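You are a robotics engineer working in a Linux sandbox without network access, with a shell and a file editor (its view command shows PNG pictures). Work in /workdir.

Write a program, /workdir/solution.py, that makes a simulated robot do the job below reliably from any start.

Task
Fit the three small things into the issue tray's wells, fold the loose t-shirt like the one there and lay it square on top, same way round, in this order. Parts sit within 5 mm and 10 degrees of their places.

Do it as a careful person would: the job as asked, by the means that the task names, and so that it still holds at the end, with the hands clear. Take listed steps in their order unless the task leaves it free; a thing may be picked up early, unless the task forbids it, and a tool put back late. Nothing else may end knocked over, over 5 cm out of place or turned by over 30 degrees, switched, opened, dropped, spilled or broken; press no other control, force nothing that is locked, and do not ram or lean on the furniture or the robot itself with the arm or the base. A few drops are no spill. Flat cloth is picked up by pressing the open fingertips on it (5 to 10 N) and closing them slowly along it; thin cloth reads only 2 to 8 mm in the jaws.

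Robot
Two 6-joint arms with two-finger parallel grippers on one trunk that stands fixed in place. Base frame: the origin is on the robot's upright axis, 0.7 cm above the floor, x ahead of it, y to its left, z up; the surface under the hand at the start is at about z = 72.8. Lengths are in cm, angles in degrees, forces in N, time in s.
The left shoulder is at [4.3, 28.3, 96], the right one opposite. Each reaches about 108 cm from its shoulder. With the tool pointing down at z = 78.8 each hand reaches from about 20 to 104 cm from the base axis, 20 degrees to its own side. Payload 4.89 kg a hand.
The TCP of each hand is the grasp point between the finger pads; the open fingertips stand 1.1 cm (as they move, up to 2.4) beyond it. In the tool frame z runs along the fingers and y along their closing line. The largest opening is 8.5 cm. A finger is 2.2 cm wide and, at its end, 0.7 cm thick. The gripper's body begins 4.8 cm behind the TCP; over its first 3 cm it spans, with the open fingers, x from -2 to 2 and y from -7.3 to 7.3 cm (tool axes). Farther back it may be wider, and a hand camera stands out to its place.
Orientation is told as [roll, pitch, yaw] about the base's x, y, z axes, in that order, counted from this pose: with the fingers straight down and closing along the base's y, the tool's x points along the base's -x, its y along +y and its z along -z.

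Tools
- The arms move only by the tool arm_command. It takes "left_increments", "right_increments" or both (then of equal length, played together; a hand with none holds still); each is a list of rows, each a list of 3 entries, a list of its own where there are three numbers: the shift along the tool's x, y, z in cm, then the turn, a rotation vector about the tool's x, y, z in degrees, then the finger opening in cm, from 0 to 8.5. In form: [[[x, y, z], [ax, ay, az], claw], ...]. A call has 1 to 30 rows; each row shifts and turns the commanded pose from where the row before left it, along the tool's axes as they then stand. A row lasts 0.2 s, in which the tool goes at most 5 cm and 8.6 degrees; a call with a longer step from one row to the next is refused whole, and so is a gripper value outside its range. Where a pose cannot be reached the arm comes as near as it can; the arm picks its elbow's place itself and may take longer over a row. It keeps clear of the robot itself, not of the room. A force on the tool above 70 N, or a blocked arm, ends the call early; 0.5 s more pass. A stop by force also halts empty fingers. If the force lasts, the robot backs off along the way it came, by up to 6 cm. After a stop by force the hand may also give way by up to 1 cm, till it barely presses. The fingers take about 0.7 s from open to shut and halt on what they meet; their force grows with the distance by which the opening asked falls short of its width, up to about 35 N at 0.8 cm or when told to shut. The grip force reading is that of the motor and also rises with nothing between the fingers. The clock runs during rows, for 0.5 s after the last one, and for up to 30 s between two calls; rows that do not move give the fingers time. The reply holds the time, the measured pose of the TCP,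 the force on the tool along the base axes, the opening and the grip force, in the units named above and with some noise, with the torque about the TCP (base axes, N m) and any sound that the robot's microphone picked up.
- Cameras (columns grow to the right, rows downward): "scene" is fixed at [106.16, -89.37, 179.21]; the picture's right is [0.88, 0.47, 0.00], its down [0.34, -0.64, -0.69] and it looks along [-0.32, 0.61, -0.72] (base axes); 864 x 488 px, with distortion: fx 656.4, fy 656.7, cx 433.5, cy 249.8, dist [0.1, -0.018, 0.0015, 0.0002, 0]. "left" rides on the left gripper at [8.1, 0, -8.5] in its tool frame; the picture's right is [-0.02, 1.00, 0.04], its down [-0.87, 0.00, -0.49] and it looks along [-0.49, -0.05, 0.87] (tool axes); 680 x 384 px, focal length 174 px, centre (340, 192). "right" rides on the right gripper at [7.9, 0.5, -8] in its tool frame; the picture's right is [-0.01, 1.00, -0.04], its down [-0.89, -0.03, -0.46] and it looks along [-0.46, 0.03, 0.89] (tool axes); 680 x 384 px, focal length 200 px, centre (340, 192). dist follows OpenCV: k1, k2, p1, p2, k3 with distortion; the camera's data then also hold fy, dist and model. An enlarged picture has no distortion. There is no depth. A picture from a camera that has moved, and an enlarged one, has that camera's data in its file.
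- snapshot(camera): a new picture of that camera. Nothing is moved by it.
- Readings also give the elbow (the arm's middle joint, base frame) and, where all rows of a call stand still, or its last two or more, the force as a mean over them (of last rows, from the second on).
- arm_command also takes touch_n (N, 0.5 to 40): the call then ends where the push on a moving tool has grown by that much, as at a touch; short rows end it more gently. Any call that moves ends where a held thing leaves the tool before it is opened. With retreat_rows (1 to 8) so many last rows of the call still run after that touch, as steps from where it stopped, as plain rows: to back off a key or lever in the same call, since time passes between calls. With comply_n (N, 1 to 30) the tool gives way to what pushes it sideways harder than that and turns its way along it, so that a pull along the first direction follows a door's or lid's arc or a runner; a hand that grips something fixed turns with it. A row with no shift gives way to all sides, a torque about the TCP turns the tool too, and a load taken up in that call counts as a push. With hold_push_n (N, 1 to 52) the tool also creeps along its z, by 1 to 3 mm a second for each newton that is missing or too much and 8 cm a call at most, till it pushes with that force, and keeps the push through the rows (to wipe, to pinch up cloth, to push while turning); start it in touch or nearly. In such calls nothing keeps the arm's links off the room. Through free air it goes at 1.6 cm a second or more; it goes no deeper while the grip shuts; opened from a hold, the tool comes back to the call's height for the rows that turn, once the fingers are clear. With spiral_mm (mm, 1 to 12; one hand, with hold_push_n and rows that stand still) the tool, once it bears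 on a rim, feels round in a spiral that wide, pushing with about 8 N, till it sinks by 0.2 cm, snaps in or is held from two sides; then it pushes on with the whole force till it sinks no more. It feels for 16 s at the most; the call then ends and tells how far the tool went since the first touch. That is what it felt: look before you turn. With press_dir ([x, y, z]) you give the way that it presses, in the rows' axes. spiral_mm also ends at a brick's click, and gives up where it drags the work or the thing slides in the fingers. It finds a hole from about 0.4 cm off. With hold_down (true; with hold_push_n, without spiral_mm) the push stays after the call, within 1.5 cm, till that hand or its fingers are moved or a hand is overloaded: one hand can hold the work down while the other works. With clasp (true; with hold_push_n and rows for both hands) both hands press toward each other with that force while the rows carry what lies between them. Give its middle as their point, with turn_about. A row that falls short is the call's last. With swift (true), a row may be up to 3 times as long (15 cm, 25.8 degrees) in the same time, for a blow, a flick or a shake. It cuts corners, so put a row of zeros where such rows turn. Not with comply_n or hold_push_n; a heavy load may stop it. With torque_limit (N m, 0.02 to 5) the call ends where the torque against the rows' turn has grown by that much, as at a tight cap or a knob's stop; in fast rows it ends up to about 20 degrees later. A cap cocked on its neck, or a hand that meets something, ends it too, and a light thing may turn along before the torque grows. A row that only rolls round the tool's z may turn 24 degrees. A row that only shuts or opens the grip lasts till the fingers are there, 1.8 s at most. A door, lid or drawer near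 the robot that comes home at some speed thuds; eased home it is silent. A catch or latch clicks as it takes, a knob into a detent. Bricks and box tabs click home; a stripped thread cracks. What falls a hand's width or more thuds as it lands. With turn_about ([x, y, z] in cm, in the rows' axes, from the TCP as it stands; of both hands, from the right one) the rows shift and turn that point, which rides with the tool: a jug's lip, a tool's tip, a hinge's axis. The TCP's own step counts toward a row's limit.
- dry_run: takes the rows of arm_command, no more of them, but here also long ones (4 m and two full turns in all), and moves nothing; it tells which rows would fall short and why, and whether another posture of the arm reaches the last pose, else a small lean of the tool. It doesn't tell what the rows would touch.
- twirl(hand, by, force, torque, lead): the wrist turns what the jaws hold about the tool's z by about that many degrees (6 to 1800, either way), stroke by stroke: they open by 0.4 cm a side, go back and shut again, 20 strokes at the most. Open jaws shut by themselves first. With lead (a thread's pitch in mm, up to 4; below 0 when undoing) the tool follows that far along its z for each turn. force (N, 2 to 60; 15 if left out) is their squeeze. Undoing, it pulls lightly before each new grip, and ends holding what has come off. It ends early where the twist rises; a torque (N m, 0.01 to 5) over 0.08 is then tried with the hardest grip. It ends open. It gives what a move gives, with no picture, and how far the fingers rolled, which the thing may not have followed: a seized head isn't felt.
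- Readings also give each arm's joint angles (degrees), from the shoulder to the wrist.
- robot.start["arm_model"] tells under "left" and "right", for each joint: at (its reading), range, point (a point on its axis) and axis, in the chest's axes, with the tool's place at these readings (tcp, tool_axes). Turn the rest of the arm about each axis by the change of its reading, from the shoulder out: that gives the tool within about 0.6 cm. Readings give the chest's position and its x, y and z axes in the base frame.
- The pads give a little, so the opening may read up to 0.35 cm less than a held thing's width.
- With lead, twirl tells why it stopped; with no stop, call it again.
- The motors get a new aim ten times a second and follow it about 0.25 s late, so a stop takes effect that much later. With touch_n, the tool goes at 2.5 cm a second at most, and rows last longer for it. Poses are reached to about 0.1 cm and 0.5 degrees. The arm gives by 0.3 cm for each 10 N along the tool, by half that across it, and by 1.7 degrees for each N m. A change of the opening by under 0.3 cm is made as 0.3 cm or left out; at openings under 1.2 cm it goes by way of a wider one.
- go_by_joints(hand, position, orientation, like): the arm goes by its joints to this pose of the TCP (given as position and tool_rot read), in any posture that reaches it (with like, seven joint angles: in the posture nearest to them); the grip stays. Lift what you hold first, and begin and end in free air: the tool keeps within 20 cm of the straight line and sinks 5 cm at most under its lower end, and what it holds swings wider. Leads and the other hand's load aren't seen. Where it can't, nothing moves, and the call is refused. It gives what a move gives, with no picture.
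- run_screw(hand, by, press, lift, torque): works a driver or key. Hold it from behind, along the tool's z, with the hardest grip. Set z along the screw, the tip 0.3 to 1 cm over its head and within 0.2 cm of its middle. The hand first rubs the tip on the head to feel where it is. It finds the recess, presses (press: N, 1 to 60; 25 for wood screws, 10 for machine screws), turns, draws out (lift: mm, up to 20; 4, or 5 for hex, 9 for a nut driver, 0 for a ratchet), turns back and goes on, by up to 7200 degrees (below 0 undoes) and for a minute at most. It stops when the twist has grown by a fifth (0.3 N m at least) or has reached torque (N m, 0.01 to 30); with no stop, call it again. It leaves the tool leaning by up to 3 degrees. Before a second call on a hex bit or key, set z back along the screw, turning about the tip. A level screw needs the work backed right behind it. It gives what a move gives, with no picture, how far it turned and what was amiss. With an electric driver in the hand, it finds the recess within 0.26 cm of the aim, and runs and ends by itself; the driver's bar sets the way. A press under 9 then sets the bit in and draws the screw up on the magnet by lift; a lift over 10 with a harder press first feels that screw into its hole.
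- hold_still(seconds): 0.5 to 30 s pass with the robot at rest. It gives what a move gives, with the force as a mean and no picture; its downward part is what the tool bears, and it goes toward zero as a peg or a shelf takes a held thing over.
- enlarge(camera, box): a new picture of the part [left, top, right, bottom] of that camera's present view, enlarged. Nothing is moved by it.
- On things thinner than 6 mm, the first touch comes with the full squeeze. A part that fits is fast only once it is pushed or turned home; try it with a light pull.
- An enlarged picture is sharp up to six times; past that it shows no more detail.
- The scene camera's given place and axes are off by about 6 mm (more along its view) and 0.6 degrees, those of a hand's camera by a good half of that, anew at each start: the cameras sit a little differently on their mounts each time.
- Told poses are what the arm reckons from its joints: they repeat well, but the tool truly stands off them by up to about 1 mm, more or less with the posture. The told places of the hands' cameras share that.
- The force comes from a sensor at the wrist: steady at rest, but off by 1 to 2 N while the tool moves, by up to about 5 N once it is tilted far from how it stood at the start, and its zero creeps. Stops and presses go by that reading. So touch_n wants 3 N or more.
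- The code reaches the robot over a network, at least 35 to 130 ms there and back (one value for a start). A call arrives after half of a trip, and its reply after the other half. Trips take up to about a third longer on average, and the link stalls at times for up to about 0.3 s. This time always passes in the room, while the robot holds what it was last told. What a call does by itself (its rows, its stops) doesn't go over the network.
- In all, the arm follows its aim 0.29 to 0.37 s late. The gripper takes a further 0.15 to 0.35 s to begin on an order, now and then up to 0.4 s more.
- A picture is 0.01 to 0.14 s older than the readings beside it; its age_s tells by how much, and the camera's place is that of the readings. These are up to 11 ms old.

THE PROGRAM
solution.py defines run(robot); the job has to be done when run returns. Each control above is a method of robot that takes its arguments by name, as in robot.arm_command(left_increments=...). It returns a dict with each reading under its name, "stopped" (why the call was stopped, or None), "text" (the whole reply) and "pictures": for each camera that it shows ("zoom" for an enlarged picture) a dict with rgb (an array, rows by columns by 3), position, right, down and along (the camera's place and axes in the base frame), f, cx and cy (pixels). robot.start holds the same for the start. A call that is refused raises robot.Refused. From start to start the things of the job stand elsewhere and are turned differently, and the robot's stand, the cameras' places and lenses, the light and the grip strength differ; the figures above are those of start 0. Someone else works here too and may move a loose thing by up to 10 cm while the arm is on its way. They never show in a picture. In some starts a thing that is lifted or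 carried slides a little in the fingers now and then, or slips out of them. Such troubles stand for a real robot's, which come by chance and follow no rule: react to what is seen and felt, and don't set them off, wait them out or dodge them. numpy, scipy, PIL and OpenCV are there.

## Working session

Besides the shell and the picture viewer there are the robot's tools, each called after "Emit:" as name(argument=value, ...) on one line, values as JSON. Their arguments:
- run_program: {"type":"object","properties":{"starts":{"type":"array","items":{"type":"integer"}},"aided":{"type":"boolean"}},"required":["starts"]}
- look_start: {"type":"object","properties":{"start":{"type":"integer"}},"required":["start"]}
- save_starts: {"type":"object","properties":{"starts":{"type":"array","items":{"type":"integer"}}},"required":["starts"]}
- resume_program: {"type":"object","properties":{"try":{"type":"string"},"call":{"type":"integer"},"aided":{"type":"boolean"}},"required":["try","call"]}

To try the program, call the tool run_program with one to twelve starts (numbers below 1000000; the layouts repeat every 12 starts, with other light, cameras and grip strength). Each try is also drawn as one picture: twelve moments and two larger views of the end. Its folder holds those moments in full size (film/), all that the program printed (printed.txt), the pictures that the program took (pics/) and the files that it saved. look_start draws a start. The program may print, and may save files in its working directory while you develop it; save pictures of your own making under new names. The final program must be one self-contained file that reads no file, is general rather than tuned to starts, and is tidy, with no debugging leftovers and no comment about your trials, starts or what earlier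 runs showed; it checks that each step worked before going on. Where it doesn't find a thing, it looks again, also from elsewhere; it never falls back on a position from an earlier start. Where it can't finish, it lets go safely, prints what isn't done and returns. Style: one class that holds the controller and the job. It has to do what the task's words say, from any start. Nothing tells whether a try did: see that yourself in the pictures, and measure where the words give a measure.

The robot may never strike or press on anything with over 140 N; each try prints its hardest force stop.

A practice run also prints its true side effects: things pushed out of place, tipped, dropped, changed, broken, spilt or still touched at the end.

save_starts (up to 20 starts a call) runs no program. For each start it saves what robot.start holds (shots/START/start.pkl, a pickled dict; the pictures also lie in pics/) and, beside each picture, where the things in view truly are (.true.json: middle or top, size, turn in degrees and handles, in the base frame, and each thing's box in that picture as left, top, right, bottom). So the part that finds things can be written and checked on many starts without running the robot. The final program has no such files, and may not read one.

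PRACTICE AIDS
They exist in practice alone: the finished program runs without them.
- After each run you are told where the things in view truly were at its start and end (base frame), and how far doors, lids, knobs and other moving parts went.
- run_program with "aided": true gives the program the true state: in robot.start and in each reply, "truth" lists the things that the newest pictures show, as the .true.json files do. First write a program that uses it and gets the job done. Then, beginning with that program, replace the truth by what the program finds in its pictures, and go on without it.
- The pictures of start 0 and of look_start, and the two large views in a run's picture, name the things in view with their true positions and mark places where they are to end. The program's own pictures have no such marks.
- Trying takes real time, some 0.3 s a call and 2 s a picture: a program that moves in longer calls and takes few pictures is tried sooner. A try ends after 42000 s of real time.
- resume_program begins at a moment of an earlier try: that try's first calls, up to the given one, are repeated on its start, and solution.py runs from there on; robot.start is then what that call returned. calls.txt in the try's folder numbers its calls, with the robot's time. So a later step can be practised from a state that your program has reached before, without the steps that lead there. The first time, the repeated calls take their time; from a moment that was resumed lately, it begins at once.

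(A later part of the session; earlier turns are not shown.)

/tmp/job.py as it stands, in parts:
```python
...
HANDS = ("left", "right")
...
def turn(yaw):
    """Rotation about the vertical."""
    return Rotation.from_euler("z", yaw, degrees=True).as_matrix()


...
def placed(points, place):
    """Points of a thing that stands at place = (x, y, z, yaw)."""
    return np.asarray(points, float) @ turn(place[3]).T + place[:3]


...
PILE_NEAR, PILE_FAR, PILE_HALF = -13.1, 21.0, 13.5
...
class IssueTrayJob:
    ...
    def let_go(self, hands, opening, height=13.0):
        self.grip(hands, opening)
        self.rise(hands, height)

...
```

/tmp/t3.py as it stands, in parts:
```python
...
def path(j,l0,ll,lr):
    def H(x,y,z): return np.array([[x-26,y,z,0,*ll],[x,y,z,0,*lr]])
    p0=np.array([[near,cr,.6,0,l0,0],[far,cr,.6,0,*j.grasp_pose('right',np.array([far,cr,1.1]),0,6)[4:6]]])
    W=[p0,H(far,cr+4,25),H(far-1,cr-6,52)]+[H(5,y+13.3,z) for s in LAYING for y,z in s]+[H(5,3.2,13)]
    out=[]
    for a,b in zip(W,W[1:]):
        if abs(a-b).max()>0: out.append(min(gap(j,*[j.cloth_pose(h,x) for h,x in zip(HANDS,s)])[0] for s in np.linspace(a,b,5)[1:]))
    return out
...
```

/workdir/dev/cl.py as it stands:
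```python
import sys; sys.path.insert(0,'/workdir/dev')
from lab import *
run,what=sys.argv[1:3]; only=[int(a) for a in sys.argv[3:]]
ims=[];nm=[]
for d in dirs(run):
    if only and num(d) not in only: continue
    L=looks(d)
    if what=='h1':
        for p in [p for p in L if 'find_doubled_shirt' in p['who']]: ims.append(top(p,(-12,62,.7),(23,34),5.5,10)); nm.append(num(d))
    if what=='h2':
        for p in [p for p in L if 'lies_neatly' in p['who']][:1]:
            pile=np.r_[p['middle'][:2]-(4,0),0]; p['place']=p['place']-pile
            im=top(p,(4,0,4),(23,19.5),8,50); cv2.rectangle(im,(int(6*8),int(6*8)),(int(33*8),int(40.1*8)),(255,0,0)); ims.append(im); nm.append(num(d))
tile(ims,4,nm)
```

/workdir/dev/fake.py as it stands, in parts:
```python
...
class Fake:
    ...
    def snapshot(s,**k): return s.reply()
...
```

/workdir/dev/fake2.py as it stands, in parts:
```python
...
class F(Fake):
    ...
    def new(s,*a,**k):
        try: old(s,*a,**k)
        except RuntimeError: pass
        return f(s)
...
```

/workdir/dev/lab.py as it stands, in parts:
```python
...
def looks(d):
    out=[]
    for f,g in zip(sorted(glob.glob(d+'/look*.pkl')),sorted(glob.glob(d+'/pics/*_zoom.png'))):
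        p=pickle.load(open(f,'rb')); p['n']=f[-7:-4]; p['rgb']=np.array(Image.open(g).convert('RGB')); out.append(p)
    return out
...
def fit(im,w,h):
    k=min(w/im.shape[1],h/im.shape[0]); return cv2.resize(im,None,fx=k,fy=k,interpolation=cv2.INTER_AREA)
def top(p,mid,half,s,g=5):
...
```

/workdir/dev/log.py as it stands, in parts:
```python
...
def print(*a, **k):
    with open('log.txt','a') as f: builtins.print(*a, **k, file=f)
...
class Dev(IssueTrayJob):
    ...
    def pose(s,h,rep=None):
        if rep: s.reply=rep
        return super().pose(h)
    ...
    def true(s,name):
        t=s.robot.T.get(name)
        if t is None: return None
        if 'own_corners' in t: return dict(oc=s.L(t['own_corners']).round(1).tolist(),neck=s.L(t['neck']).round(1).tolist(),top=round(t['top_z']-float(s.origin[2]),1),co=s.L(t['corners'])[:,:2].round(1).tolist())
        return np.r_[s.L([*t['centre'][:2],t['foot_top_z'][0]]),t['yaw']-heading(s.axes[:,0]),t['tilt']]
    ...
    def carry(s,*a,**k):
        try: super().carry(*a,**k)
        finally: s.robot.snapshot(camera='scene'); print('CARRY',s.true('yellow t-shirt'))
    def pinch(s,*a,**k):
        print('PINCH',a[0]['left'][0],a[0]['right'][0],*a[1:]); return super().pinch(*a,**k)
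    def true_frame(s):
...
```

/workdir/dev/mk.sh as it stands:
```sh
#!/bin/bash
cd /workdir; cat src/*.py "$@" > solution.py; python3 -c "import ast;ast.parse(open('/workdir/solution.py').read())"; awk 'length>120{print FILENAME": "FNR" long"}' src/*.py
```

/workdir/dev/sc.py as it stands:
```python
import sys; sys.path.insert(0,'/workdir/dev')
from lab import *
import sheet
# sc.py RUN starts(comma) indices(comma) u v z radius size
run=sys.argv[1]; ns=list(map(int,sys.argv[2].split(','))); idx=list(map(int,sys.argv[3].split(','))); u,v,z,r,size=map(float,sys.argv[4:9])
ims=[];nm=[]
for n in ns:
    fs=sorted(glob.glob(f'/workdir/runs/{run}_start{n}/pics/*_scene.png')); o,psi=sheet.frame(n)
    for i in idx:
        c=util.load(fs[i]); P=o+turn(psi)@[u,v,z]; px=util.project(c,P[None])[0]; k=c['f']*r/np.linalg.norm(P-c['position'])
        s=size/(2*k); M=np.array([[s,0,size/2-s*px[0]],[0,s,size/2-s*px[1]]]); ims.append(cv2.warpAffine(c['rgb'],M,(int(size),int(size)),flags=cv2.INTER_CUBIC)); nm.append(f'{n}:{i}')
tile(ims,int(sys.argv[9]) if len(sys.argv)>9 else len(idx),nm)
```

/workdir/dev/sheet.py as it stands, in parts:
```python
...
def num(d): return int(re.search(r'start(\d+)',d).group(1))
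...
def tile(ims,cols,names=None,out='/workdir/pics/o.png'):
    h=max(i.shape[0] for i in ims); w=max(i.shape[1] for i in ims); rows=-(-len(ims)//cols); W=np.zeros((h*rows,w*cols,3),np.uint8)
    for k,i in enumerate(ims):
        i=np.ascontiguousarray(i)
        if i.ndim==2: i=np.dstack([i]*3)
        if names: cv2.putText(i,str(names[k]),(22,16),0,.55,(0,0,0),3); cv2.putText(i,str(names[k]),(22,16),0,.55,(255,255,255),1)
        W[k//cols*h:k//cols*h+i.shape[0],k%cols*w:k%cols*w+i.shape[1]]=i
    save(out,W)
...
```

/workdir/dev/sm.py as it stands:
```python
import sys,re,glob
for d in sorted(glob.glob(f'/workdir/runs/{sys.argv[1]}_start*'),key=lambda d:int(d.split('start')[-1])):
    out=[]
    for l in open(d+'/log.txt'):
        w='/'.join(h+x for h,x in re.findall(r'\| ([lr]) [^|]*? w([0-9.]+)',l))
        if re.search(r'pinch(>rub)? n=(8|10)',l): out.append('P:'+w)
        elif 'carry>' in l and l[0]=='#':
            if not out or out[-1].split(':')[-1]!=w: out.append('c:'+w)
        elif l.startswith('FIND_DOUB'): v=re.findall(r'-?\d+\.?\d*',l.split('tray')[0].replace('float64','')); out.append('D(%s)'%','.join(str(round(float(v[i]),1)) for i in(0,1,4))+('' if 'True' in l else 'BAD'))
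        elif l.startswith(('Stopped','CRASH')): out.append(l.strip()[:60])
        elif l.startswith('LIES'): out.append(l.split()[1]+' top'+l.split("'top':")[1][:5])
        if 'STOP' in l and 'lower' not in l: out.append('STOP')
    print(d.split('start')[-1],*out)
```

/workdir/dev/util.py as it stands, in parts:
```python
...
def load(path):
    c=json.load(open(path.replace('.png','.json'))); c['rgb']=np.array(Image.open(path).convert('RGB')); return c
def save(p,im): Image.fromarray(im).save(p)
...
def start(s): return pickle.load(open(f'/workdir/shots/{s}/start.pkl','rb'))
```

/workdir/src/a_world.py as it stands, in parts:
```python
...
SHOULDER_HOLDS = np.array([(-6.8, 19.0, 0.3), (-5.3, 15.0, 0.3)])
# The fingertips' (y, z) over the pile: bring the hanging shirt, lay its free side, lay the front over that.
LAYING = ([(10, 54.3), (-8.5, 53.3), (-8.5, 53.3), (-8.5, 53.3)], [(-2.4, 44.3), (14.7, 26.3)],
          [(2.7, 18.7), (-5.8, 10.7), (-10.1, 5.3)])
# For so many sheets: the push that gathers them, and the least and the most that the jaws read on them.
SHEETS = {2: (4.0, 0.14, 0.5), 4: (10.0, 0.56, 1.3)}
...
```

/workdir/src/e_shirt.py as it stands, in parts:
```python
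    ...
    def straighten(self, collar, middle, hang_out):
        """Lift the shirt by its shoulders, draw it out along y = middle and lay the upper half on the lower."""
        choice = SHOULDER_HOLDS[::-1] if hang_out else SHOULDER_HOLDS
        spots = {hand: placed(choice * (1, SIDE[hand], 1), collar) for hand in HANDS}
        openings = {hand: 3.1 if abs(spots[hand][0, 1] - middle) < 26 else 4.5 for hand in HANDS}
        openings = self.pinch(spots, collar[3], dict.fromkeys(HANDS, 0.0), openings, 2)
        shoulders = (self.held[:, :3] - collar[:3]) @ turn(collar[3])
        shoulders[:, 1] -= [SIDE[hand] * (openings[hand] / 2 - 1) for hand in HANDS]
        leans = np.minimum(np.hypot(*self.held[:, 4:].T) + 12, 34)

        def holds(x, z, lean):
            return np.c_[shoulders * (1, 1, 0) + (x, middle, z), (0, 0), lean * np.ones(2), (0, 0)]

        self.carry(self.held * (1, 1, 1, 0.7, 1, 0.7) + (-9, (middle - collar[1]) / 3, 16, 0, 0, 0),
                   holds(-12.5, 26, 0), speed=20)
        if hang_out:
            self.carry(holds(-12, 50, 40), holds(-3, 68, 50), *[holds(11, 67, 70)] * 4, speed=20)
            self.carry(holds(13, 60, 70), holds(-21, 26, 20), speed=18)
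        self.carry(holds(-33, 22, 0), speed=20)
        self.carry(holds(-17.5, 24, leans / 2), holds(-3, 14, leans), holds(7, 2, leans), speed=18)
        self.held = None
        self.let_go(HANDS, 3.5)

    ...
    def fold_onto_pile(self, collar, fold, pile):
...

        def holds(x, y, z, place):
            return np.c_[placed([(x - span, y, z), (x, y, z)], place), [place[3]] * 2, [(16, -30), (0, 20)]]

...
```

```bash
cd /workdir; cat > dev/rs.py <<'E'
import glob,re
def resume(robot,d):
    """State just after the 4-sheet pinch of a logged try."""
    d='/workdir/runs/'+d
    if 'right' not in robot.start.get('pictures',{}):
        robot.start['pictures']=robot.snapshot(camera='right')['pictures']
    s=Dev(robot)
    L=[pickle.load(open(f,'rb')) for f in sorted(glob.glob(d+'/look*.pkl'))]
    vars(s).update([p for p in L if 'find_pile' in p['who'] and 'stack_shirt' in p['who']][-1]['state'])
    t=open(d+'/log.txt').read()
    nums=lambda l:[float(x) for x in re.findall(r'-?\d+\.\d*',l.replace('float64',''))]
    a=nums(re.findall('FIND_DOUBLED.*',t)[-1]); s.collar,s.fold=np.array(a[:4]),a[4]
    s.pile=np.array(nums(re.findall('FIND_PILE.*',t)[-1])[:4])
    s.opening={'left':0,'right':0}
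    s.crease=s.collar[1]-PILE_HALF+.2; s.near,s.far=s.fold+2.8,s.collar[0]-5.6
    s.held=np.array([np.r_[x,s.crease,.6,s.pose(h)[3:6]] for h,x in zip(HANDS,(s.near,s.far))])
    s.target=(PILE_NEAR+PILE_FAR)/2+s.far-(s.fold+s.collar[0])/2+.6
    s.sc=json.load(open(d+'/pics/000_scene.json'))
    return s
def shot(s,mid=(-9,18,17),r=25):
    c=s.sc; P=s.origin+s.axes@np.array(mid,float)-c['position']; l=np.array([P@c[k] for k in('right','down','along')])
    u,v=c['f']*l[:2]/l[2]+(c['cx'],c['cy']); k=c['f']*r/l[2]
    s.robot.enlarge(camera='scene',box=[int(max(0,u-k)),int(max(0,v-k)),int(min(864,u+k)),int(min(488,v+k))])
def report(s,tag):
    t=s.true('yellow t-shirt'); pile=s.pile
    P=lambda q:((np.r_[q[:2],0]-pile[:3])@turn(pile[3]))[:2].round(1).tolist()
    C=np.array([P(c) for c in t['co']]); m=C.mean(0); C=[C[np.argmax((C-m)@q)].tolist() for q in ((-1,-1),(1,-1),(1,1),(-1,1))]
    builtins.print('LAY',tag,C,P(t['neck']),P(t['oc'][0]),t['top']); print('LAY',tag,C,P(t['neck']),P(t['oc'][0]),t['top'])
Dev.carry=IssueTrayJob.carry
E
cat > dev/r1.py <<'E'
def run(robot):
    s=resume(robot,'019_start113'); span=s.far-s.near+.5
    def holds(x,y,z,place): return np.c_[placed([(x-span,y,z),(x,y,z)],place),[place[3]]*2,[(16,-30),(0,20)]]
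    s.carry(holds(s.far,s.crease+4,25,np.zeros(4)),holds(s.far-1,s.crease-6,52,np.zeros(4)),speed=21)
    for st in ([(10,54.3)],[(-8.5,53.3)]*3,[(-2.4,44.3)],[(3.3,38.3)],[(6.2,35.3)],[(9,32.3)],[(11.9,29.3)],[(14.7,26.3)],[(8.7,22.5)],[(2.7,18.7)],[(-5.8,10.7),(-10.1,5.3)]):
        s.carry(*(holds(s.target,y,z,s.pile) for y,z in st),speed=15); shot(s); s.robot.snapshot(camera='left'); print(s.L(s.robot.T['yellow t-shirt']['corners']).round(1).tolist())
    report(s,0)
E
cat runs/019_start113/pics/000_scene.json | head -c 500; dev/mk.sh dev/log.py dev/rs.py dev/r1.py
```

```text
{"position": [89.41, -100.7, 176.95], "right": [0.9555, 0.2949, 0.0], "down": [0.2159, -0.6997, -0.681], "along": [-0.2008, 0.6507, -0.7323], "f": 649.9, "cx": 411.8, "cy": 244.6, "fy": 649.3, "dist": [0.0967, 0.0008, -0.0004, -0.0006, 0], "model": "radial", "age_s": 0.083}
```

Emit:
resume_program(try="019_start113", call=106, aided=true)

```text
start 113: the program ran to its end; ended at 202 s after 35 calls; force stops 0; side effects: steward base was pushed out of place; staff pile was pushed out of place; staff tee is still touched; picture: runs/021_start113/film.png
truly, at the start (base frame, cm): log book middle [65.9, 7.2, 74.6], turned -101.0 degrees; earpiece case middle [82.2, -30.7, 74.9], turned -97.0 degrees; torch middle [89.7, -25.3, 78.3], turned -100.0 degrees; yellow t-shirt middle [85.1, 3.6, 74.2], its own corners (two of the hem, then the upper outer ends) [[110.1, 28.0, 73.9], [102.6, -21.2, 73.9], [67.2, -30.8, 74.0], [104.1, 30.8, 74.0]], the middle of its top edge [97.0, -7.1, 74.3], 61% lying open; issue tray middle [80.8, -54.5, 74.8], turned -99.0 degrees; folded yellow t-shirt middle [85.4, -55.2, 75.0]
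truly, at the end (base frame, cm): log book middle [52.0, -26.8, 75.2], turned -98.0 degrees; earpiece case middle [50.4, -37.9, 75.5], turned -98.0 degrees; torch middle [49.1, -47.7, 78.9], turned -99.0 degrees; yellow t-shirt middle [74.7, -39.9, 77.7], its own corners (two of the hem, then the upper outer ends) [[88.3, -43.0, 76.2], [90.7, -46.2, 76.2], [79.1, -34.4, 77.0], [80.2, -45.0, 76.1]], the middle of its top edge [92.0, -42.4, 76.3], 25% lying open; issue tray middle [71.9, -39.7, 74.8], turned -98.0 degrees; folded yellow t-shirt middle [76.5, -40.3, 75.0]
LAY 0 [[-13.3, -11.1], [19.1, -11.5], [18.2, 14.5], [-12.3, 11.4]] [19.9, 0.0] [16.4, -1.0] 8.1
```

```bash
cd /workdir; cat > dev/tz.py <<'E'
import sys; sys.path.insert(0,'/workdir/dev')
from lab import *
kind,size,cols=sys.argv[1],int(sys.argv[2]),int(sys.argv[3]); ims=[];nm=[]
for d in sys.argv[4:]:
    for i,f in enumerate(f for f in sorted(glob.glob(f'/workdir/runs/{d}*/pics/*_{kind}.png')) if '/000_' not in f):
        ims.append(fit(np.array(Image.open(f).convert('RGB')),size,size)); nm.append(f'{d}:{i}')
tile(ims,cols,nm)
E
python3 dev/tz.py left 500 3 021; cp pics/o.png pics/o2.png; python3 dev/tz.py zoom 380 4 021; grep -v "^LAY" runs/021_start113/log.txt | cut -c1-200
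```

```text
#1 [65s t=181.4] carry>go n=13 | l [-28.1, 43.7, 54.0, 0.1, 15.8, -29.7] F[0.1, -2.0, 0.9] w0.73 | r [-1.0, 41.5, 54.1, -0.1, 19.0, 25.2] F[-2.3, 0.1, 1.2] w0.68
#2 [101s t=183.8] carry>go n=7 | l [-22.4, 24.6, 56.9, 0.8, 23.8, -34.1] F[1.4, -2.5, 0.7] w0.73 | r [4.6, 22.8, 57.0, 0.7, 26.3, 20.3] F[-3.0, -0.5, 1.2] w0.68
[[7.3, 18.3, 19.3], [12.0, 22.8, 37.8], [-22.5, 27.7, 19.4], [-22.4, 17.2, 48.2]]
#5 [150s t=186.8] carry>go n=10 | l [-22.6, 6.5, 54.8, 0.9, 50.5, -60.4] F[0.6, -0.9, 2.5] w0.73 | r [5.0, 4.6, 55.8, 0.6, 23.9, 15.4] F[-3.0, -0.3, 1.3] w0.68
[[-20.5, -3.2, 50.2], [12.2, 5.4, 36.4], [12.2, 5.4, 36.4], [-23.7, 5.9, 54.0]]
#8 [194s t=188.9] carry>go n=5 | l [-22.4, 12.4, 46.8, 1.0, 27.4, -38.3] F[0.1, -2.1, 1.0] w0.73 | r [5.5, 10.6, 46.9, 1.0, 12.4, 18.2] F[-2.6, -0.2, 0.6] w0.68
[[-22.4, 4.8, 38.2], [12.0, 11.1, 26.9], [12.0, 11.1, 26.9], [-23.0, 15.5, 9.3]]
#11 [244s t=190.8] carry>go n=3 | l [-22.0, 17.6, 40.9, 0.5, 15.9, -30.3] F[-0.6, -2.1, 1.3] w0.68 | r [5.6, 16.0, 40.9, 0.8, 5.9, 19.2] F[-1.5, 0.1, 0.5] w0.68
[[5.9, 10.3, 2.9], [11.1, 17.4, 36.2], [-23.4, 21.2, 3.5], [-23.3, 11.4, 31.4]]
#14 [287s t=192.2] carry>go n=2 | l [-22.0, 20.6, 38.0, 1.0, 16.2, -29.8] F[-0.6, -1.6, 2.0] w0.68 | r [5.7, 19.1, 38.0, 0.7, 3.0, 20.0] F[-2.2, 0.6, 0.8] w0.68
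[[-23.3, 14.4, 28.4], [6.0, 11.3, 3.8], [11.2, 20.9, 33.3], [-24.5, 20.2, 35.7]]
#17 [331s t=193.6] carry>go n=2 | l [-22.1, 23.5, 34.9, 0.5, 16.1, -29.9] F[0.0, -2.0, 1.4] w0.68 | r [5.7, 21.9, 34.9, 0.9, -0.3, 20.0] F[-2.4, 0.6, 0.8] w0.68
[[-23.4, 17.4, 25.3], [5.9, 11.4, 3.8], [11.1, 24.2, 30.1], [-24.7, 23.1, 32.7]]
#20 [366s t=195.0] carry>go n=2 | l [-22.1, 26.3, 31.9, 1.1, 16.0, -30.1] F[-0.7, -1.7, 1.9] w0.68 | r [5.7, 24.7, 31.9, 0.9, 0.1, 20.2] F[-1.9, 0.8, 0.9] w0.68
[[-23.3, 18.6, 3.3], [6.1, 12.1, 2.7], [11.6, 26.9, 11.9], [-24.4, 27.4, 15.6]]
#23 [396s t=196.4] carry>go n=2 | l [-22.2, 29.2, 28.9, 0.6, 15.9, -30.2] F[0.4, -2.0, 1.7] w0.68 | r [5.7, 27.6, 28.9, 0.5, -0.1, 19.6] F[-2.9, 0.9, 0.6] w0.68
[[-23.2, 19.4, 2.2], [5.8, 13.4, 3.7], [11.6, 30.2, 8.8], [-24.4, 30.7, 11.3]]
#26 [429s t=198.1] carry>go n=3 | l [-22.1, 23.2, 25.0, 0.6, 15.9, -30.1] F[1.1, -1.1, 2.2] w0.68 | r [5.8, 21.4, 25.0, 1.0, 0.0, 20.4] F[-2.6, 1.2, 1.0] w0.68
[[-23.5, 17.8, 15.1], [5.8, 13.4, 3.8], [8.3, 32.1, 3.5], [-24.2, 29.2, 6.4]]
#29 [459s t=199.7] carry>go n=3 | l [-21.9, 17.2, 21.3, 1.1, 16.0, -29.6] F[0.1, -1.8, 2.0] w0.68 | r [5.8, 15.6, 21.3, 0.7, -0.0, 20.0] F[-1.8, 0.8, 1.5] w0.68
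[[-23.3, 12.5, 11.1], [8.4, 15.0, 20.8], [7.8, 31.7, 3.0], [-24.0, 28.2, 5.0]]
#32 [521s t=202.1] carry>go n=7 | l [-22.1, 4.4, 7.9, 0.6, 21.4, -33.0] F[0.0, -0.9, 2.4] w0.73 | r [6.0, 2.7, 8.0, 0.7, -0.0, 20.0] F[-2.4, 1.1, 1.0] w0.68
[[-23.8, 2.1, 4.0], [8.6, 2.2, 7.5], [7.4, 28.2, 4.2], [-23.1, 24.7, 5.4]]
```

View /workdir/pics/o.png

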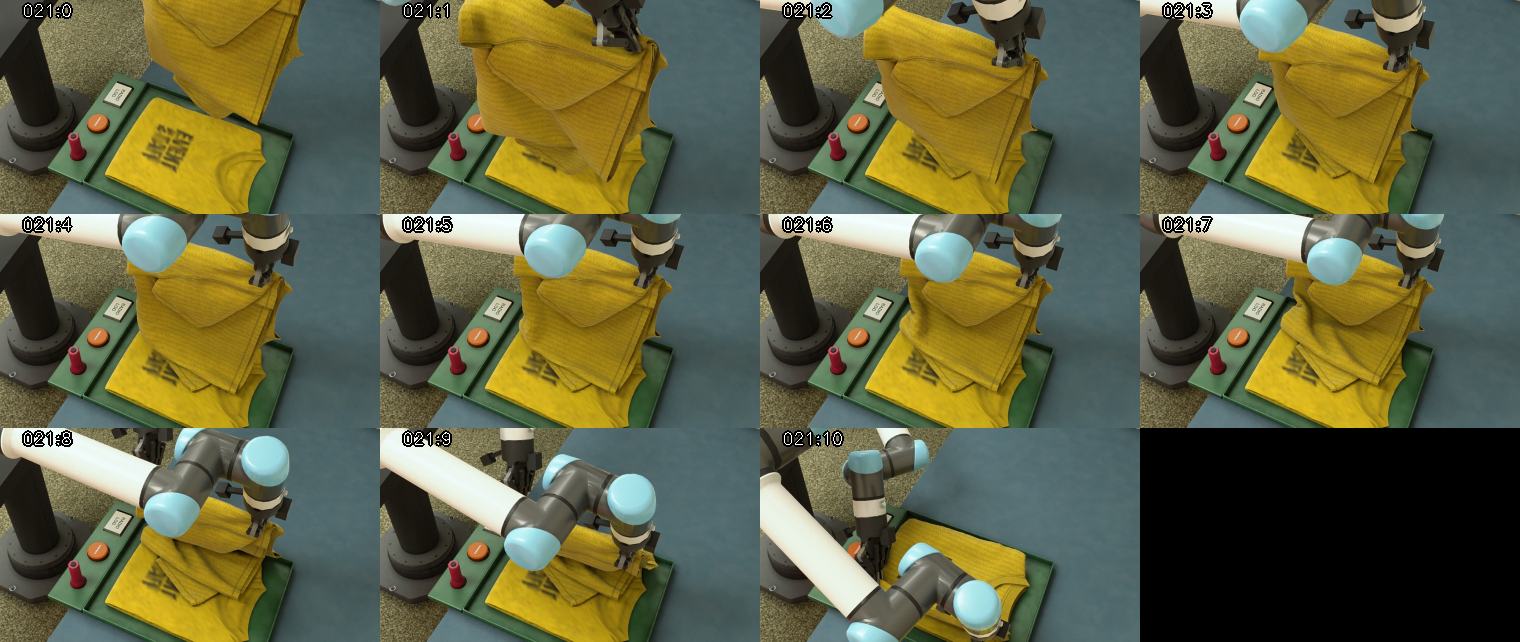

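View /workdir/pics/o2.png

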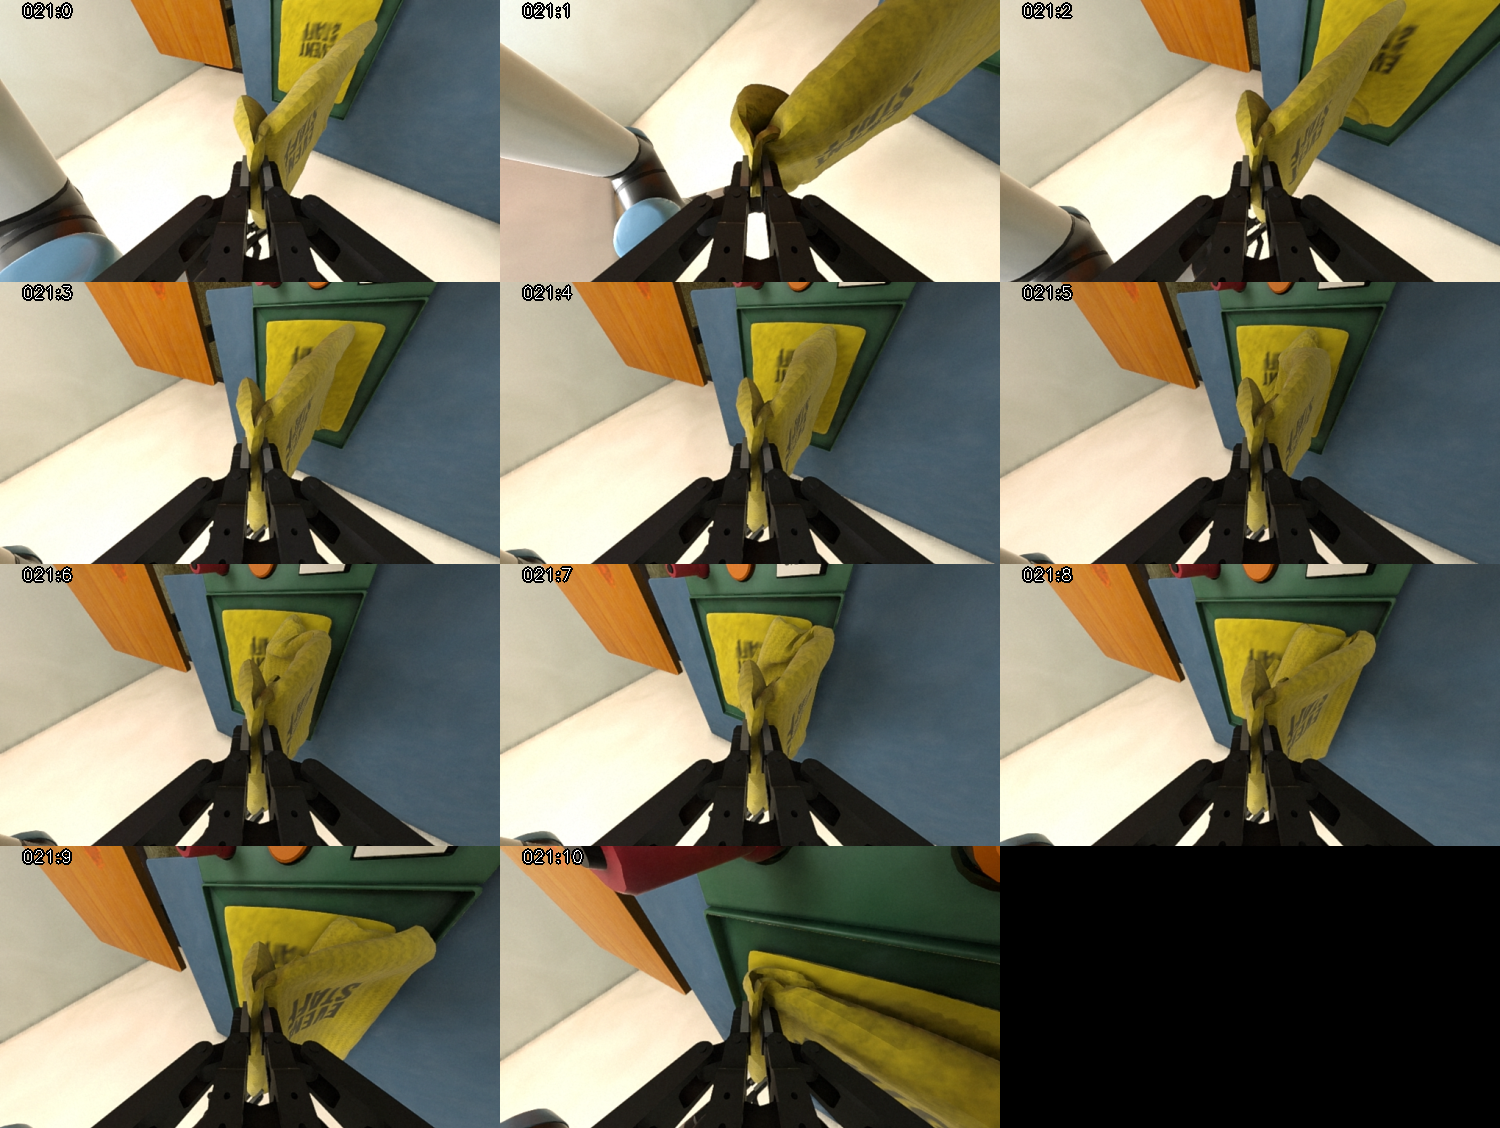

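```bash
cd /workdir; cat > dev/r1.py <<'E'
def run(robot):
    s=resume(robot,'019_start113'); span=s.far-s.near+.5
    def holds(x,y,z,place): return np.c_[placed([(x-span,y,z),(x,y,z)],place),[place[3]]*2,[(16,-30),(0,20)]]
    s.carry(holds(s.far,s.crease+4,25,np.zeros(4)),holds(s.far-1,s.crease-6,52,np.zeros(4)),speed=21)
    for i,st in enumerate(([(10,54.3)]+[(-8.5,52)]*3,[(-6.5,44.3),(-2.5,37.8)],[(5,35.5)],[(8,33.5)],[(11,31.5)],[(14.7,26.3)],[(8.7,22.5)],[(2.7,18.7)],[(-5.8,10.7),(-10.1,5.3)])):
        s.carry(*(holds(s.target,y,z,s.pile) for y,z in st),speed=15)
        if i: shot(s); s.robot.snapshot(camera='left'); print(s.L(s.robot.T['yellow t-shirt']['corners']).round(1).tolist())
    report(s,0)
E
dev/mk.sh dev/log.py dev/rs.py dev/r1.py
cat > dev/tl.py <<'E'
import sys; sys.path.insert(0,'/workdir/dev')
from lab import *
cols=int(sys.argv[1]); size=int(sys.argv[2]); ims=[];nm=[]
for d in sys.argv[3:]:
  for dd in sorted(glob.glob(f'/workdir/runs/{d}*'),key=num):
    for i,f in enumerate(f for f in sorted(glob.glob(dd+'/pics/*_left.png')) if '/000_' not in f):
        ims.append(cv2.resize(np.array(Image.open(f).convert('RGB'))[30:250,260:600][::-1,::-1],(size,size*22//34),interpolation=cv2.INTER_CUBIC)); nm.append(f'{num(dd)}:{i}')
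tile(ims,cols,nm)
E
```

```text
(no output)
```

Emit:
resume_program(try="019_start113", call=106, aided=true)

```text
start 113: the program ran to its end; ended at 200 s after 27 calls; force stops 0; side effects: steward base was pushed out of place; staff pile was pushed out of place; staff tee is still touched; picture: runs/022_start113/film.png
truly, at the start (base frame, cm): log book middle [65.9, 7.2, 74.6], turned -101.0 degrees; earpiece case middle [82.2, -30.7, 74.9], turned -97.0 degrees; torch middle [89.7, -25.3, 78.3], turned -100.0 degrees; yellow t-shirt middle [85.1, 3.6, 74.2], its own corners (two of the hem, then the upper outer ends) [[110.1, 28.0, 73.9], [102.6, -21.2, 73.9], [67.2, -30.8, 74.0], [104.1, 30.8, 74.0]], the middle of its top edge [97.0, -7.1, 74.3], 61% lying open; issue tray middle [80.8, -54.5, 74.8], turned -99.0 degrees; folded yellow t-shirt middle [85.4, -55.2, 75.0]
truly, at the end (base frame, cm): log book middle [52.0, -26.8, 75.2], turned -98.0 degrees; earpiece case middle [50.4, -37.9, 75.5], turned -98.0 degrees; torch middle [49.1, -47.7, 78.9], turned -99.0 degrees; yellow t-shirt middle [74.7, -40.4, 77.6], its own corners (two of the hem, then the upper outer ends) [[88.3, -46.1, 76.2], [90.6, -46.0, 76.2], [79.4, -34.4, 77.0], [80.3, -47.2, 76.1]], the middle of its top edge [92.0, -42.8, 76.5], 25% lying open; issue tray middle [71.9, -39.7, 74.8], turned -98.0 degrees; folded yellow t-shirt middle [76.5, -40.3, 75.0]
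LAY 0 [[-13.6, -10.7], [19.1, -11.6], [18.8, 14.0], [-12.1, 12.2]] [20.0, -0.4] [16.8, -4.1] 8.1
```

```bash
cd /workdir; python3 dev/tl.py 4 380 022; grep "^\[" runs/022_start113/log.txt
```

```text
[[-22.8, 5.2, 31.3], [6.0, 4.6, 3.0], [11.3, 12.1, 35.6], [-22.9, 16.6, 3.1]]
[[-23.4, 13.1, 28.6], [6.6, 9.2, 2.7], [11.2, 19.6, 33.3], [-24.7, 19.0, 35.8]]
[[-23.1, 14.6, 2.7], [6.5, 9.6, 3.3], [11.2, 22.8, 31.4], [-24.6, 22.0, 33.9]]
[[-23.2, 15.0, 3.0], [6.3, 10.1, 3.5], [11.1, 26.0, 29.4], [-24.7, 25.0, 32.0]]
[[-23.3, 15.4, 3.4], [6.3, 10.1, 3.5], [11.0, 29.7, 24.1], [-24.7, 28.8, 26.6]]
[[-24.0, 16.1, 2.5], [6.3, 10.1, 3.4], [11.8, 27.7, 5.9], [-22.4, 30.1, 6.8]]
[[-23.4, 11.8, 11.2], [6.3, 10.1, 3.4], [8.8, 29.7, 2.4], [-23.7, 27.5, 6.4]]
[[-24.1, 2.5, 5.0], [8.6, 2.1, 7.4], [8.0, 27.7, 4.2], [-22.9, 25.5, 4.7]]
```

View /workdir/pics/o.png

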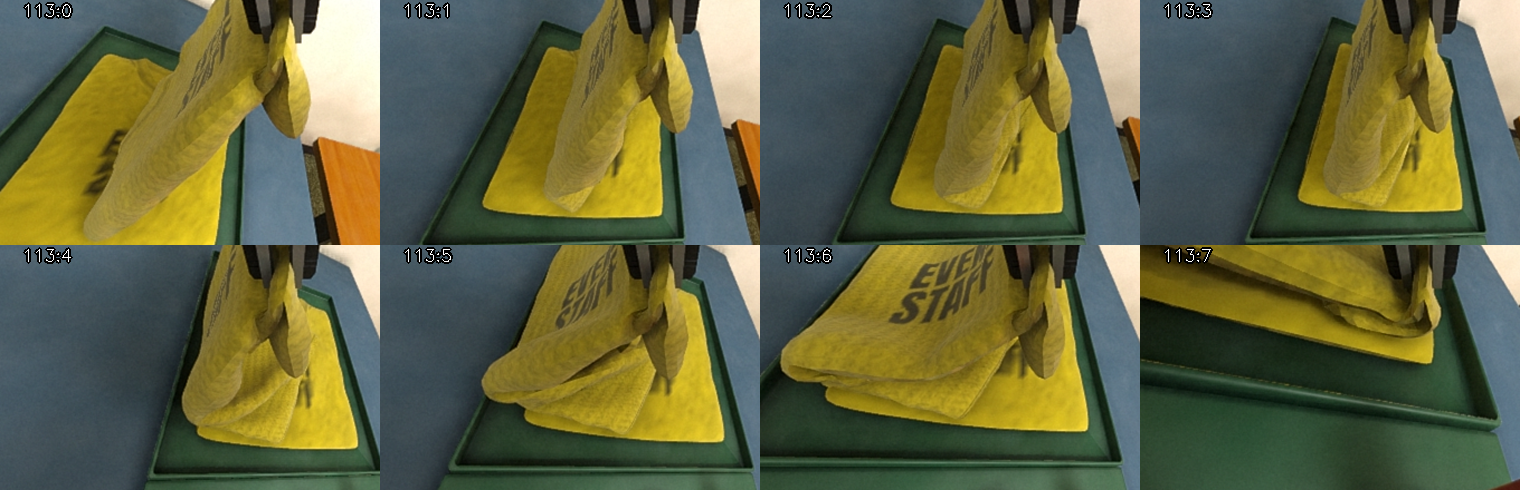

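```bash
cd /workdir; cat dev/ed.py; python3 - <<'E'
import re
p='src/a_world.py'; t=open(p).read()
a=t.index("# The fingertips' (y, z) over the pile"); b=t.index("# For so many sheets")
t=t[:a]+'''# The fingertips' (near y, far y, z) over the pile: bring the hanging shirt, lay its free side, lay the front
# over that. The near hand sweeps level as the stiff fold touches down, so that its end trails and does not dig in.
LAYING = ([(10, 10, 54.3)] + [(-5.5, -9, 52.8)] * 3,
          [(-4, -2.4, 44.3), (-1.5, 3, 37.8), (6.3, 6.5, 35.5), (11.7, 10.3, 31.5), (15, 14.7, 26.3)],
          [(2.7, 2.7, 18.7), (-5.8, -5.8, 10.7), (-10, -10, 5.3)])
'''+t[b:]
open(p,'w').write(t)
p='src/e_shirt.py'; t=open(p).read()
a=t.index("        def holds(x, y, z, place):"); b=t.index("        self.held = None\n        self.let_go(HANDS, 4, 9)")
t=t[:a]+'''        def holds(x, near_y, far_y, z, place):
            return np.c_[placed([(x - span, near_y, z), (x, far_y, z)], place), [place[3]] * 2, [(16, -30), (0, 20)]]

        line = np.array([far, crease, 0, 0])
        self.carry(holds(0, 4, 4, 25, line), holds(-1, -6, -6, 52, line), speed=21)
        for stroke in LAYING:
            self.carry(*(holds(target, *step, pile) for step in stroke), speed=15)
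'''+t[b:]
open(p,'w').write(t)
p='dev/log.py'; t=open(p).read()
t=t.replace("finally: s.robot.snapshot(camera='scene'); print('CARRY',s.true('yellow t-shirt'))","finally:\n            s.robot.snapshot(camera='scene'); print('CARRY',s.true('yellow t-shirt'))\n            if abs(s.held[0,2]-26.3)<.2 and s.held[0,5]<-1: s.robot.snapshot(camera='left')")
open(p,'w').write(t)
E
dev/mk.sh dev/log.py; for n in 0 1 2 3 4 5 6 7 8 9 10 11; do python3 dev/fake2.py $n | tr '\n' ' ' & done; wait
```

```text
def sub(f,*pairs):
    p='/workdir/'+f; s=open(p).read()
    for a,b in zip(pairs[::2],pairs[1::2]):
        assert s.count(a)==1,(f,s.count(a),a); s=s.replace(a,b)
    open(p,'w').write(s)
def between(f,a,b,new):
    p='/workdir/'+f; s=open(p).read(); i=s.index(a); j=s.index(b,i) if b else len(s); open(p,'w').write(s[:i]+new+s[j:])
3 t 505.6 (8.3, 'w3', 'w2', [-23.0, 25.0, 57.0]) 1 t 508.0 (8.6, 'w3', 'w2', [-23.0, 25.0, 57.0]) 10 t 505.6 (8.2, 'cam', 'elbow', [-23.0, 11.0, 47.0]) 2 t 472.8 (5.3, 'cam', 'elbow', [-23.0, 11.0, 47.0]) 8 t 474.4 (5.6, 'cam', 'elbow', [-23.0, 12.0, 45.0]) 7 t 503.2 (8.4, 'w3', 'w2', [-23.0, 23.0, 57.0]) 6 t 521.6 (8.3, 'w3', 'elbow', [-23.0, 5.0, 17.0]) 4 t 523.2 (7.3, 'w3', 'w2', [-23.0, 25.0, 57.0]) 9 t 474.4 (8.2, 'cam', 'elbow', [-23.0, 11.0, 47.0]) Traceback (most recent call last):
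  File "/workdir/dev/fake2.py", line 25, in <module>
    st=pickle.load(open(sorted(glob.glob(f'/workdir/runs/018_start{96+n%12}/look*.pkl'))[-1],'rb'))['state']; JJ=arms.job(dict(state=st))
                                                                                                                 ~~~~~~~~^^^^^^^^^^^^^^^^
  File "/workdir/dev/lab.py", line 18, in job
    j=IssueTrayJob.__new__(IssueTrayJob); vars(j).update(p['state']); return j
      ^^^^^^^^^^^^
NameError: name 'IssueTrayJob' is not defined
Traceback (most recent call last):
  File "/workdir/dev/fake2.py", line 25, in <module>
    st=pickle.load(open(sorted(glob.glob(f'/workdir/runs/018_start{96+n%12}/look*.pkl'))[-1],'rb'))['state']; JJ=arms.job(dict(state=st))
                                                                                                                 ~~~~~~~~^^^^^^^^^^^^^^^^
  File "/workdir/dev/lab.py", line 18, in job
    j=IssueTrayJob.__new__(IssueTrayJob); vars(j).update(p['state']); return j
      ^^^^^^^^^^^^
NameError: name 'IssueTrayJob' is not defined
Traceback (most recent call last):
  File "/workdir/dev/fake2.py", line 25, in <module>
    st=pickle.load(open(sorted(glob.glob(f'/workdir/runs/018_start{96+n%12}/look*.pkl'))[-1],'rb'))['state']; JJ=arms.job(dict(state=st))
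                                                                                                                 ~~~~~~~~^^^^^^^^^^^^^^^^
  File "/workdir/dev/lab.py", line 18, in job
    j=IssueTrayJob.__new__(IssueTrayJob); vars(j).update(p['state']); return j
      ^^^^^^^^^^^^
NameError: name 'IssueTrayJob' is not defined
```

```bash
cd /workdir; for n in 0 5 11; do python3 dev/fake2.py $n | tr '\n' ' '; done; echo; grep -l "STILL_AT False" runs/*/log.txt; python3 dev/cl.py 017 h1 85 93 90; cp pics/o.png /tmp/a.png; python3 dev/cl.py 018 h1 98 107 101; cp pics/o.png /tmp/b.png; python3 dev/sc.py 019 114 4,5,6,7,8 -5 62 25 50 300;  python3 - <<'E'
from PIL import Image
I=[Image.open(f) for f in('/tmp/a.png','/tmp/b.png','/workdir/pics/o.png')]
o=Image.new('RGB',(max(i.width for i in I),sum(i.height for i in I))); y=0
for i in I: o.paste(i,(0,y)); y+=i.height
o.save('/workdir/pics/o.png')
E
python3 dev/sm.py 017 | grep "^85"; python3 dev/sm.py 018 | grep "^98\|^107"; grep CARRY runs/019_start114/log.txt | sed -n 1,8p | cut -c1-140
```

```text
0 t 508.0 (8.2, 'cam', 'elbow', [-23.0, 12.0, 43.0]) 5 t 473.6 (4.9, 'cam', 'elbow', [-23.0, 11.0, 49.0]) 11 t 460.8 (5.0, 'w3', 'w2', [-26.0, 49.0, 3.0]) 
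runs/013_start16/log.txt
runs/013_start77/log.txt
runs/013_start78/log.txt
runs/013_start83/log.txt
85 P:l0.35/r0.33 c:l0.33/r0.33 D(6.1,61.9,5.5)BAD P:l0.79/r0.35 P:r0.4 P:r0.79 c:l0.77/r0.73 c:l0.73/r0.73 c:l0.68/r0.73 False top 8.1,
98 P:l0.29/r0.29 c:l0.29/r0.23 D(6.1,62.0,4.2)BAD P:l0.81/r0.75 c:l0.81/r0.72 c:l0.68/r0.72 c:l0.64/r0.72 Stopped: an arm did not get to its place (out of reach) Stopped: an arm did not get to its place (out of reach)
107 P:l0.41/r0.44 c:l0.37/r0.41 D(6.1,62.1,5.1)BAD P:l0.68/r0.68 c:l0.65/r0.65 Stopped: an arm did not get to its place (out of reach)
CARRY {'oc': [[16.6, 85.4, -0.0], [15.6, 37.1, -0.0], [-18.8, 45.4, 9.6], [-17.6, 77.6, 11.4]], 'neck': [-16.2, 61.8, 21.4], 'top': 27.4, 'c
CARRY {'oc': [[3.4, 86.7, -0.0], [2.9, 38.9, -0.0], [-35.3, 45.4, 7.0], [-35.3, 78.0, 8.8]], 'neck': [-36.9, 61.9, 17.6], 'top': 23.5, 'co':
CARRY {'oc': [[4.0, 86.6, -0.0], [3.3, 38.8, -0.0], [-12.8, 44.8, 0.4], [-13.6, 79.5, 0.3]], 'neck': [3.5, 62.0, 0.7], 'top': 3.8, 'co': [[-
CARRY {'oc': [[4.2, 86.0, -0.0], [4.1, 39.8, -0.0], [-14.0, 44.8, 5.9], [-18.0, 74.9, 6.3]], 'neck': [-15.2, 61.8, 22.5], 'top': 27.1, 'co':
CARRY {'oc': [[0.8, 82.2, 3.9], [1.6, 44.6, 3.5], [8.2, 39.5, 47.9], [11.4, 75.8, 48.1]], 'neck': [9.4, 61.6, 66.6], 'top': 70.0, 'co': [[1.
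CARRY {'oc': [[3.6, 82.4, -0.0], [2.8, 46.3, -0.0], [-24.9, 41.5, 5.9], [-21.6, 78.9, 6.8]], 'neck': [-23.1, 61.8, 23.9], 'top': 27.7, 'co':
CARRY {'oc': [[-0.1, 82.9, -0.0], [-0.4, 46.7, -0.0], [-33.0, 41.3, 3.0], [-31.5, 78.8, 4.6]], 'neck': [-35.5, 61.5, 19.3], 'top': 23.7, 'co
CARRY {'oc': [[0.9, 83.1, -0.0], [0.5, 46.5, -0.0], [-17.5, 39.3, -0.0], [-17.8, 79.0, 0.9]], 'neck': [3.6, 61.6, 1.4], 'top': 4.0, 'co': [[
```

View /workdir/pics/o.png

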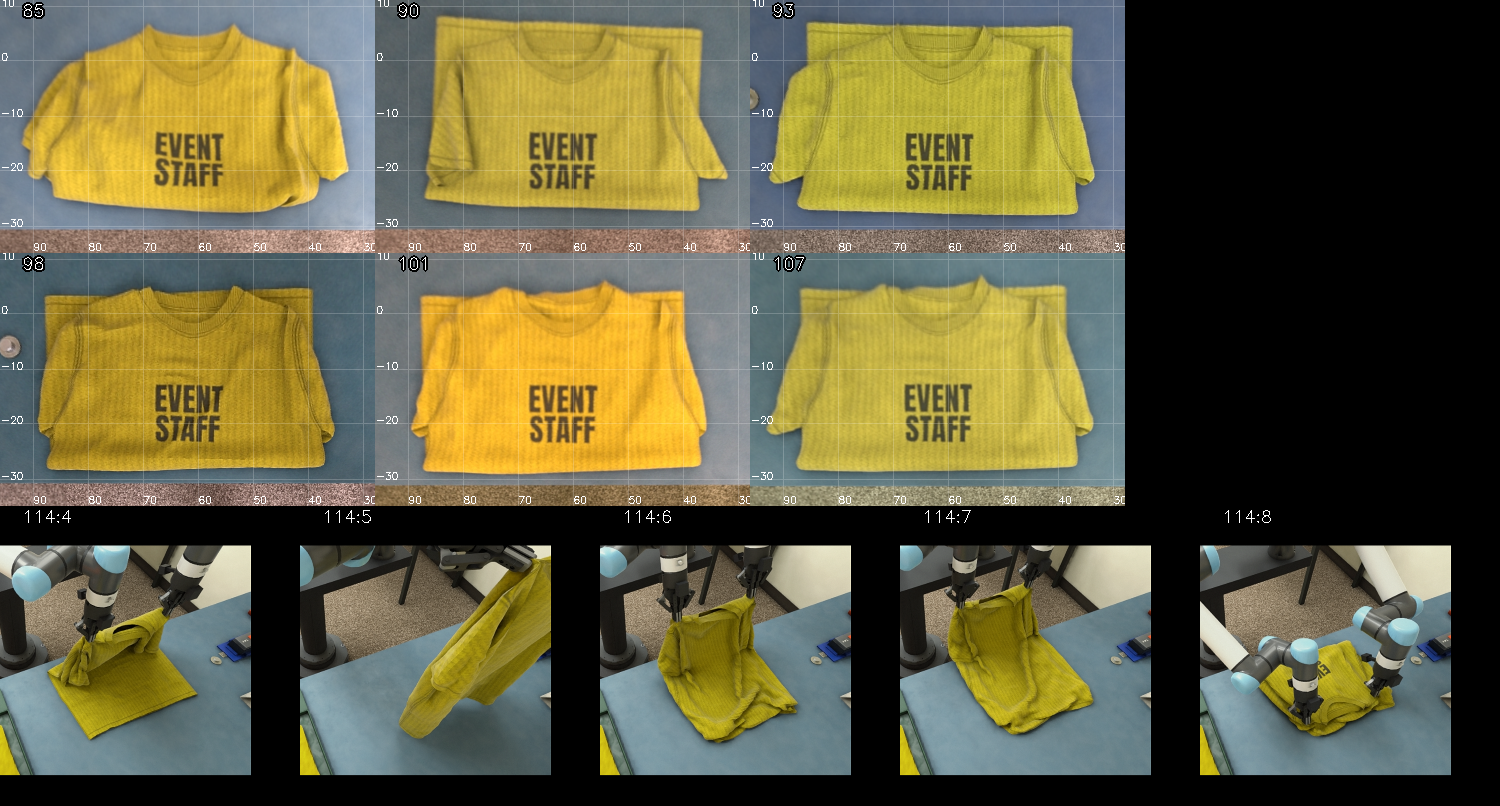

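```bash
cd /workdir; grep "CARRY\|PINCH\|FIND_SHIRT\|rub\|pinch" runs/017_start85/log.txt | sed -n 1,10p | cut -c1-230; python3 dev/sc.py 017 85,86 0,1,2,3 -8 60 8 42 380; cp pics/o.png /tmp/a.png; python3 - <<'E'
import sys; sys.path.insert(0,'dev')
from lab import *
ims=[top([p for p in looks(f'runs/{d}') if 'find_shirt' in p['who']][0],(-3,56,.4),(26,44),8,10) for d in('017_start85','019_start116')]
tile(ims,2,[85,116])
I=[Image.open(f) for f in('/tmp/a.png','/workdir/pics/o.png')]
o=Image.new('RGB',(max(i.width for i in I),sum(i.height for i in I))); y=0
for i in I: o.paste(i,(0,y)); y+=i.height
o.save('/workdir/pics/o.png')
E
```

```text
FIND_SHIRT (([ 11.2,  48.8,   0. , -22. ]), ([17.5, 61.1,  0. ,  0. ])) tray [0. 0. 0. 0.] true {'oc': [[16.6, 85.9, 0.3], [16.5, 36.2, 0.3], [-17.1, 21.5, 0.5], [10.2, 87.9, 0.4]], 'neck': [8.8, 49.4, 0.7], 'top': 2.3, 'co': [[-1
PINCH [11.92 69.    0.3 ] [-2.32 33.77  0.3 ] -22.0 {'left': 3.1, 'right': 4.5} 2
#79 [102s t=112.8] pinch>pinch>go n=15 | l [12.3, 68.8, 9.5, -21.7, 15.7, -6.4] F[-1.2, 0.2, -0.1] w3.12 | r [-2.5, 33.8, 9.1, -22.0, -0.0, -0.1] F[0.1, 0.2, -0.1] w4.51
#80 [122s t=114.8] pinch>pinch>go n=2 | l [12.3, 68.9, 3.3, -22.2, 15.6, -6.5] F[-0.5, -0.2, -0.6] w3.12 | r [-2.3, 33.8, 2.9, -22.1, -0.0, -0.1] F[-0.2, 0.1, -0.1] w4.51
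#81 [241s t=118.8] straighten>pinch>pinch>rub n=8 | l [12.5, 68.7, 2.9, -22.4, 15.9, -6.5] F[-2.7, -0.8, 4.3] w0.35 | r [-2.3, 33.9, 2.8, -22.1, 0.1, 0.6] F[0.2, 2.0, 3.4] w0.33
CARRY {'oc': [[-11.5, 79.7, 2.2], [4.2, 73.0, 0.3], [-14.2, 44.1, 11.3], [-17.0, 84.4, 10.5]], 'neck': [-15.6, 61.3, 23.0], 'top': 27.3, 'co': [[-20.0, 36.3], [-16.9, 36.7], [-10.3, 87.1], [-26.4, 87.3]]}
CARRY {'oc': [[-18.7, 76.4, 2.2], [-4.6, 66.6, 0.3], [-33.0, 42.7, 7.6], [-37.6, 87.1, 7.0]], 'neck': [-34.5, 61.3, 19.6], 'top': 23.4, 'co': [[-38.6, 35.9], [-16.7, 51.3], [-15.9, 83.6], [-40.8, 86.8]]}
CARRY {'oc': [[-17.3, 76.6, 2.0], [-3.0, 67.2, 0.2], [-10.6, 42.1, 0.2], [-13.2, 88.6, 0.2]], 'neck': [4.2, 61.3, 0.3], 'top': 5.3, 'co': [[-2.4, 38.0], [1.9, 79.9], [-21.6, 89.0], [-20.2, 32.9]]}
PINCH [-24.7  48.6   0.6] [ 0.52 48.6   0.6 ] 0 {'left': 6.0, 'right': 6.0} 4
#104 [530s t=159.4] pinch>pinch>go n=13 | l [-24.7, 48.6, 8.9, -0.1, -0.1, 0.1] F[-0.1, 0.4, -0.4] w6.05 | r [1.0, 48.7, 9.4, -0.1, 18.7, -0.0] F[0.8, 1.1, 1.2] w6.05
```

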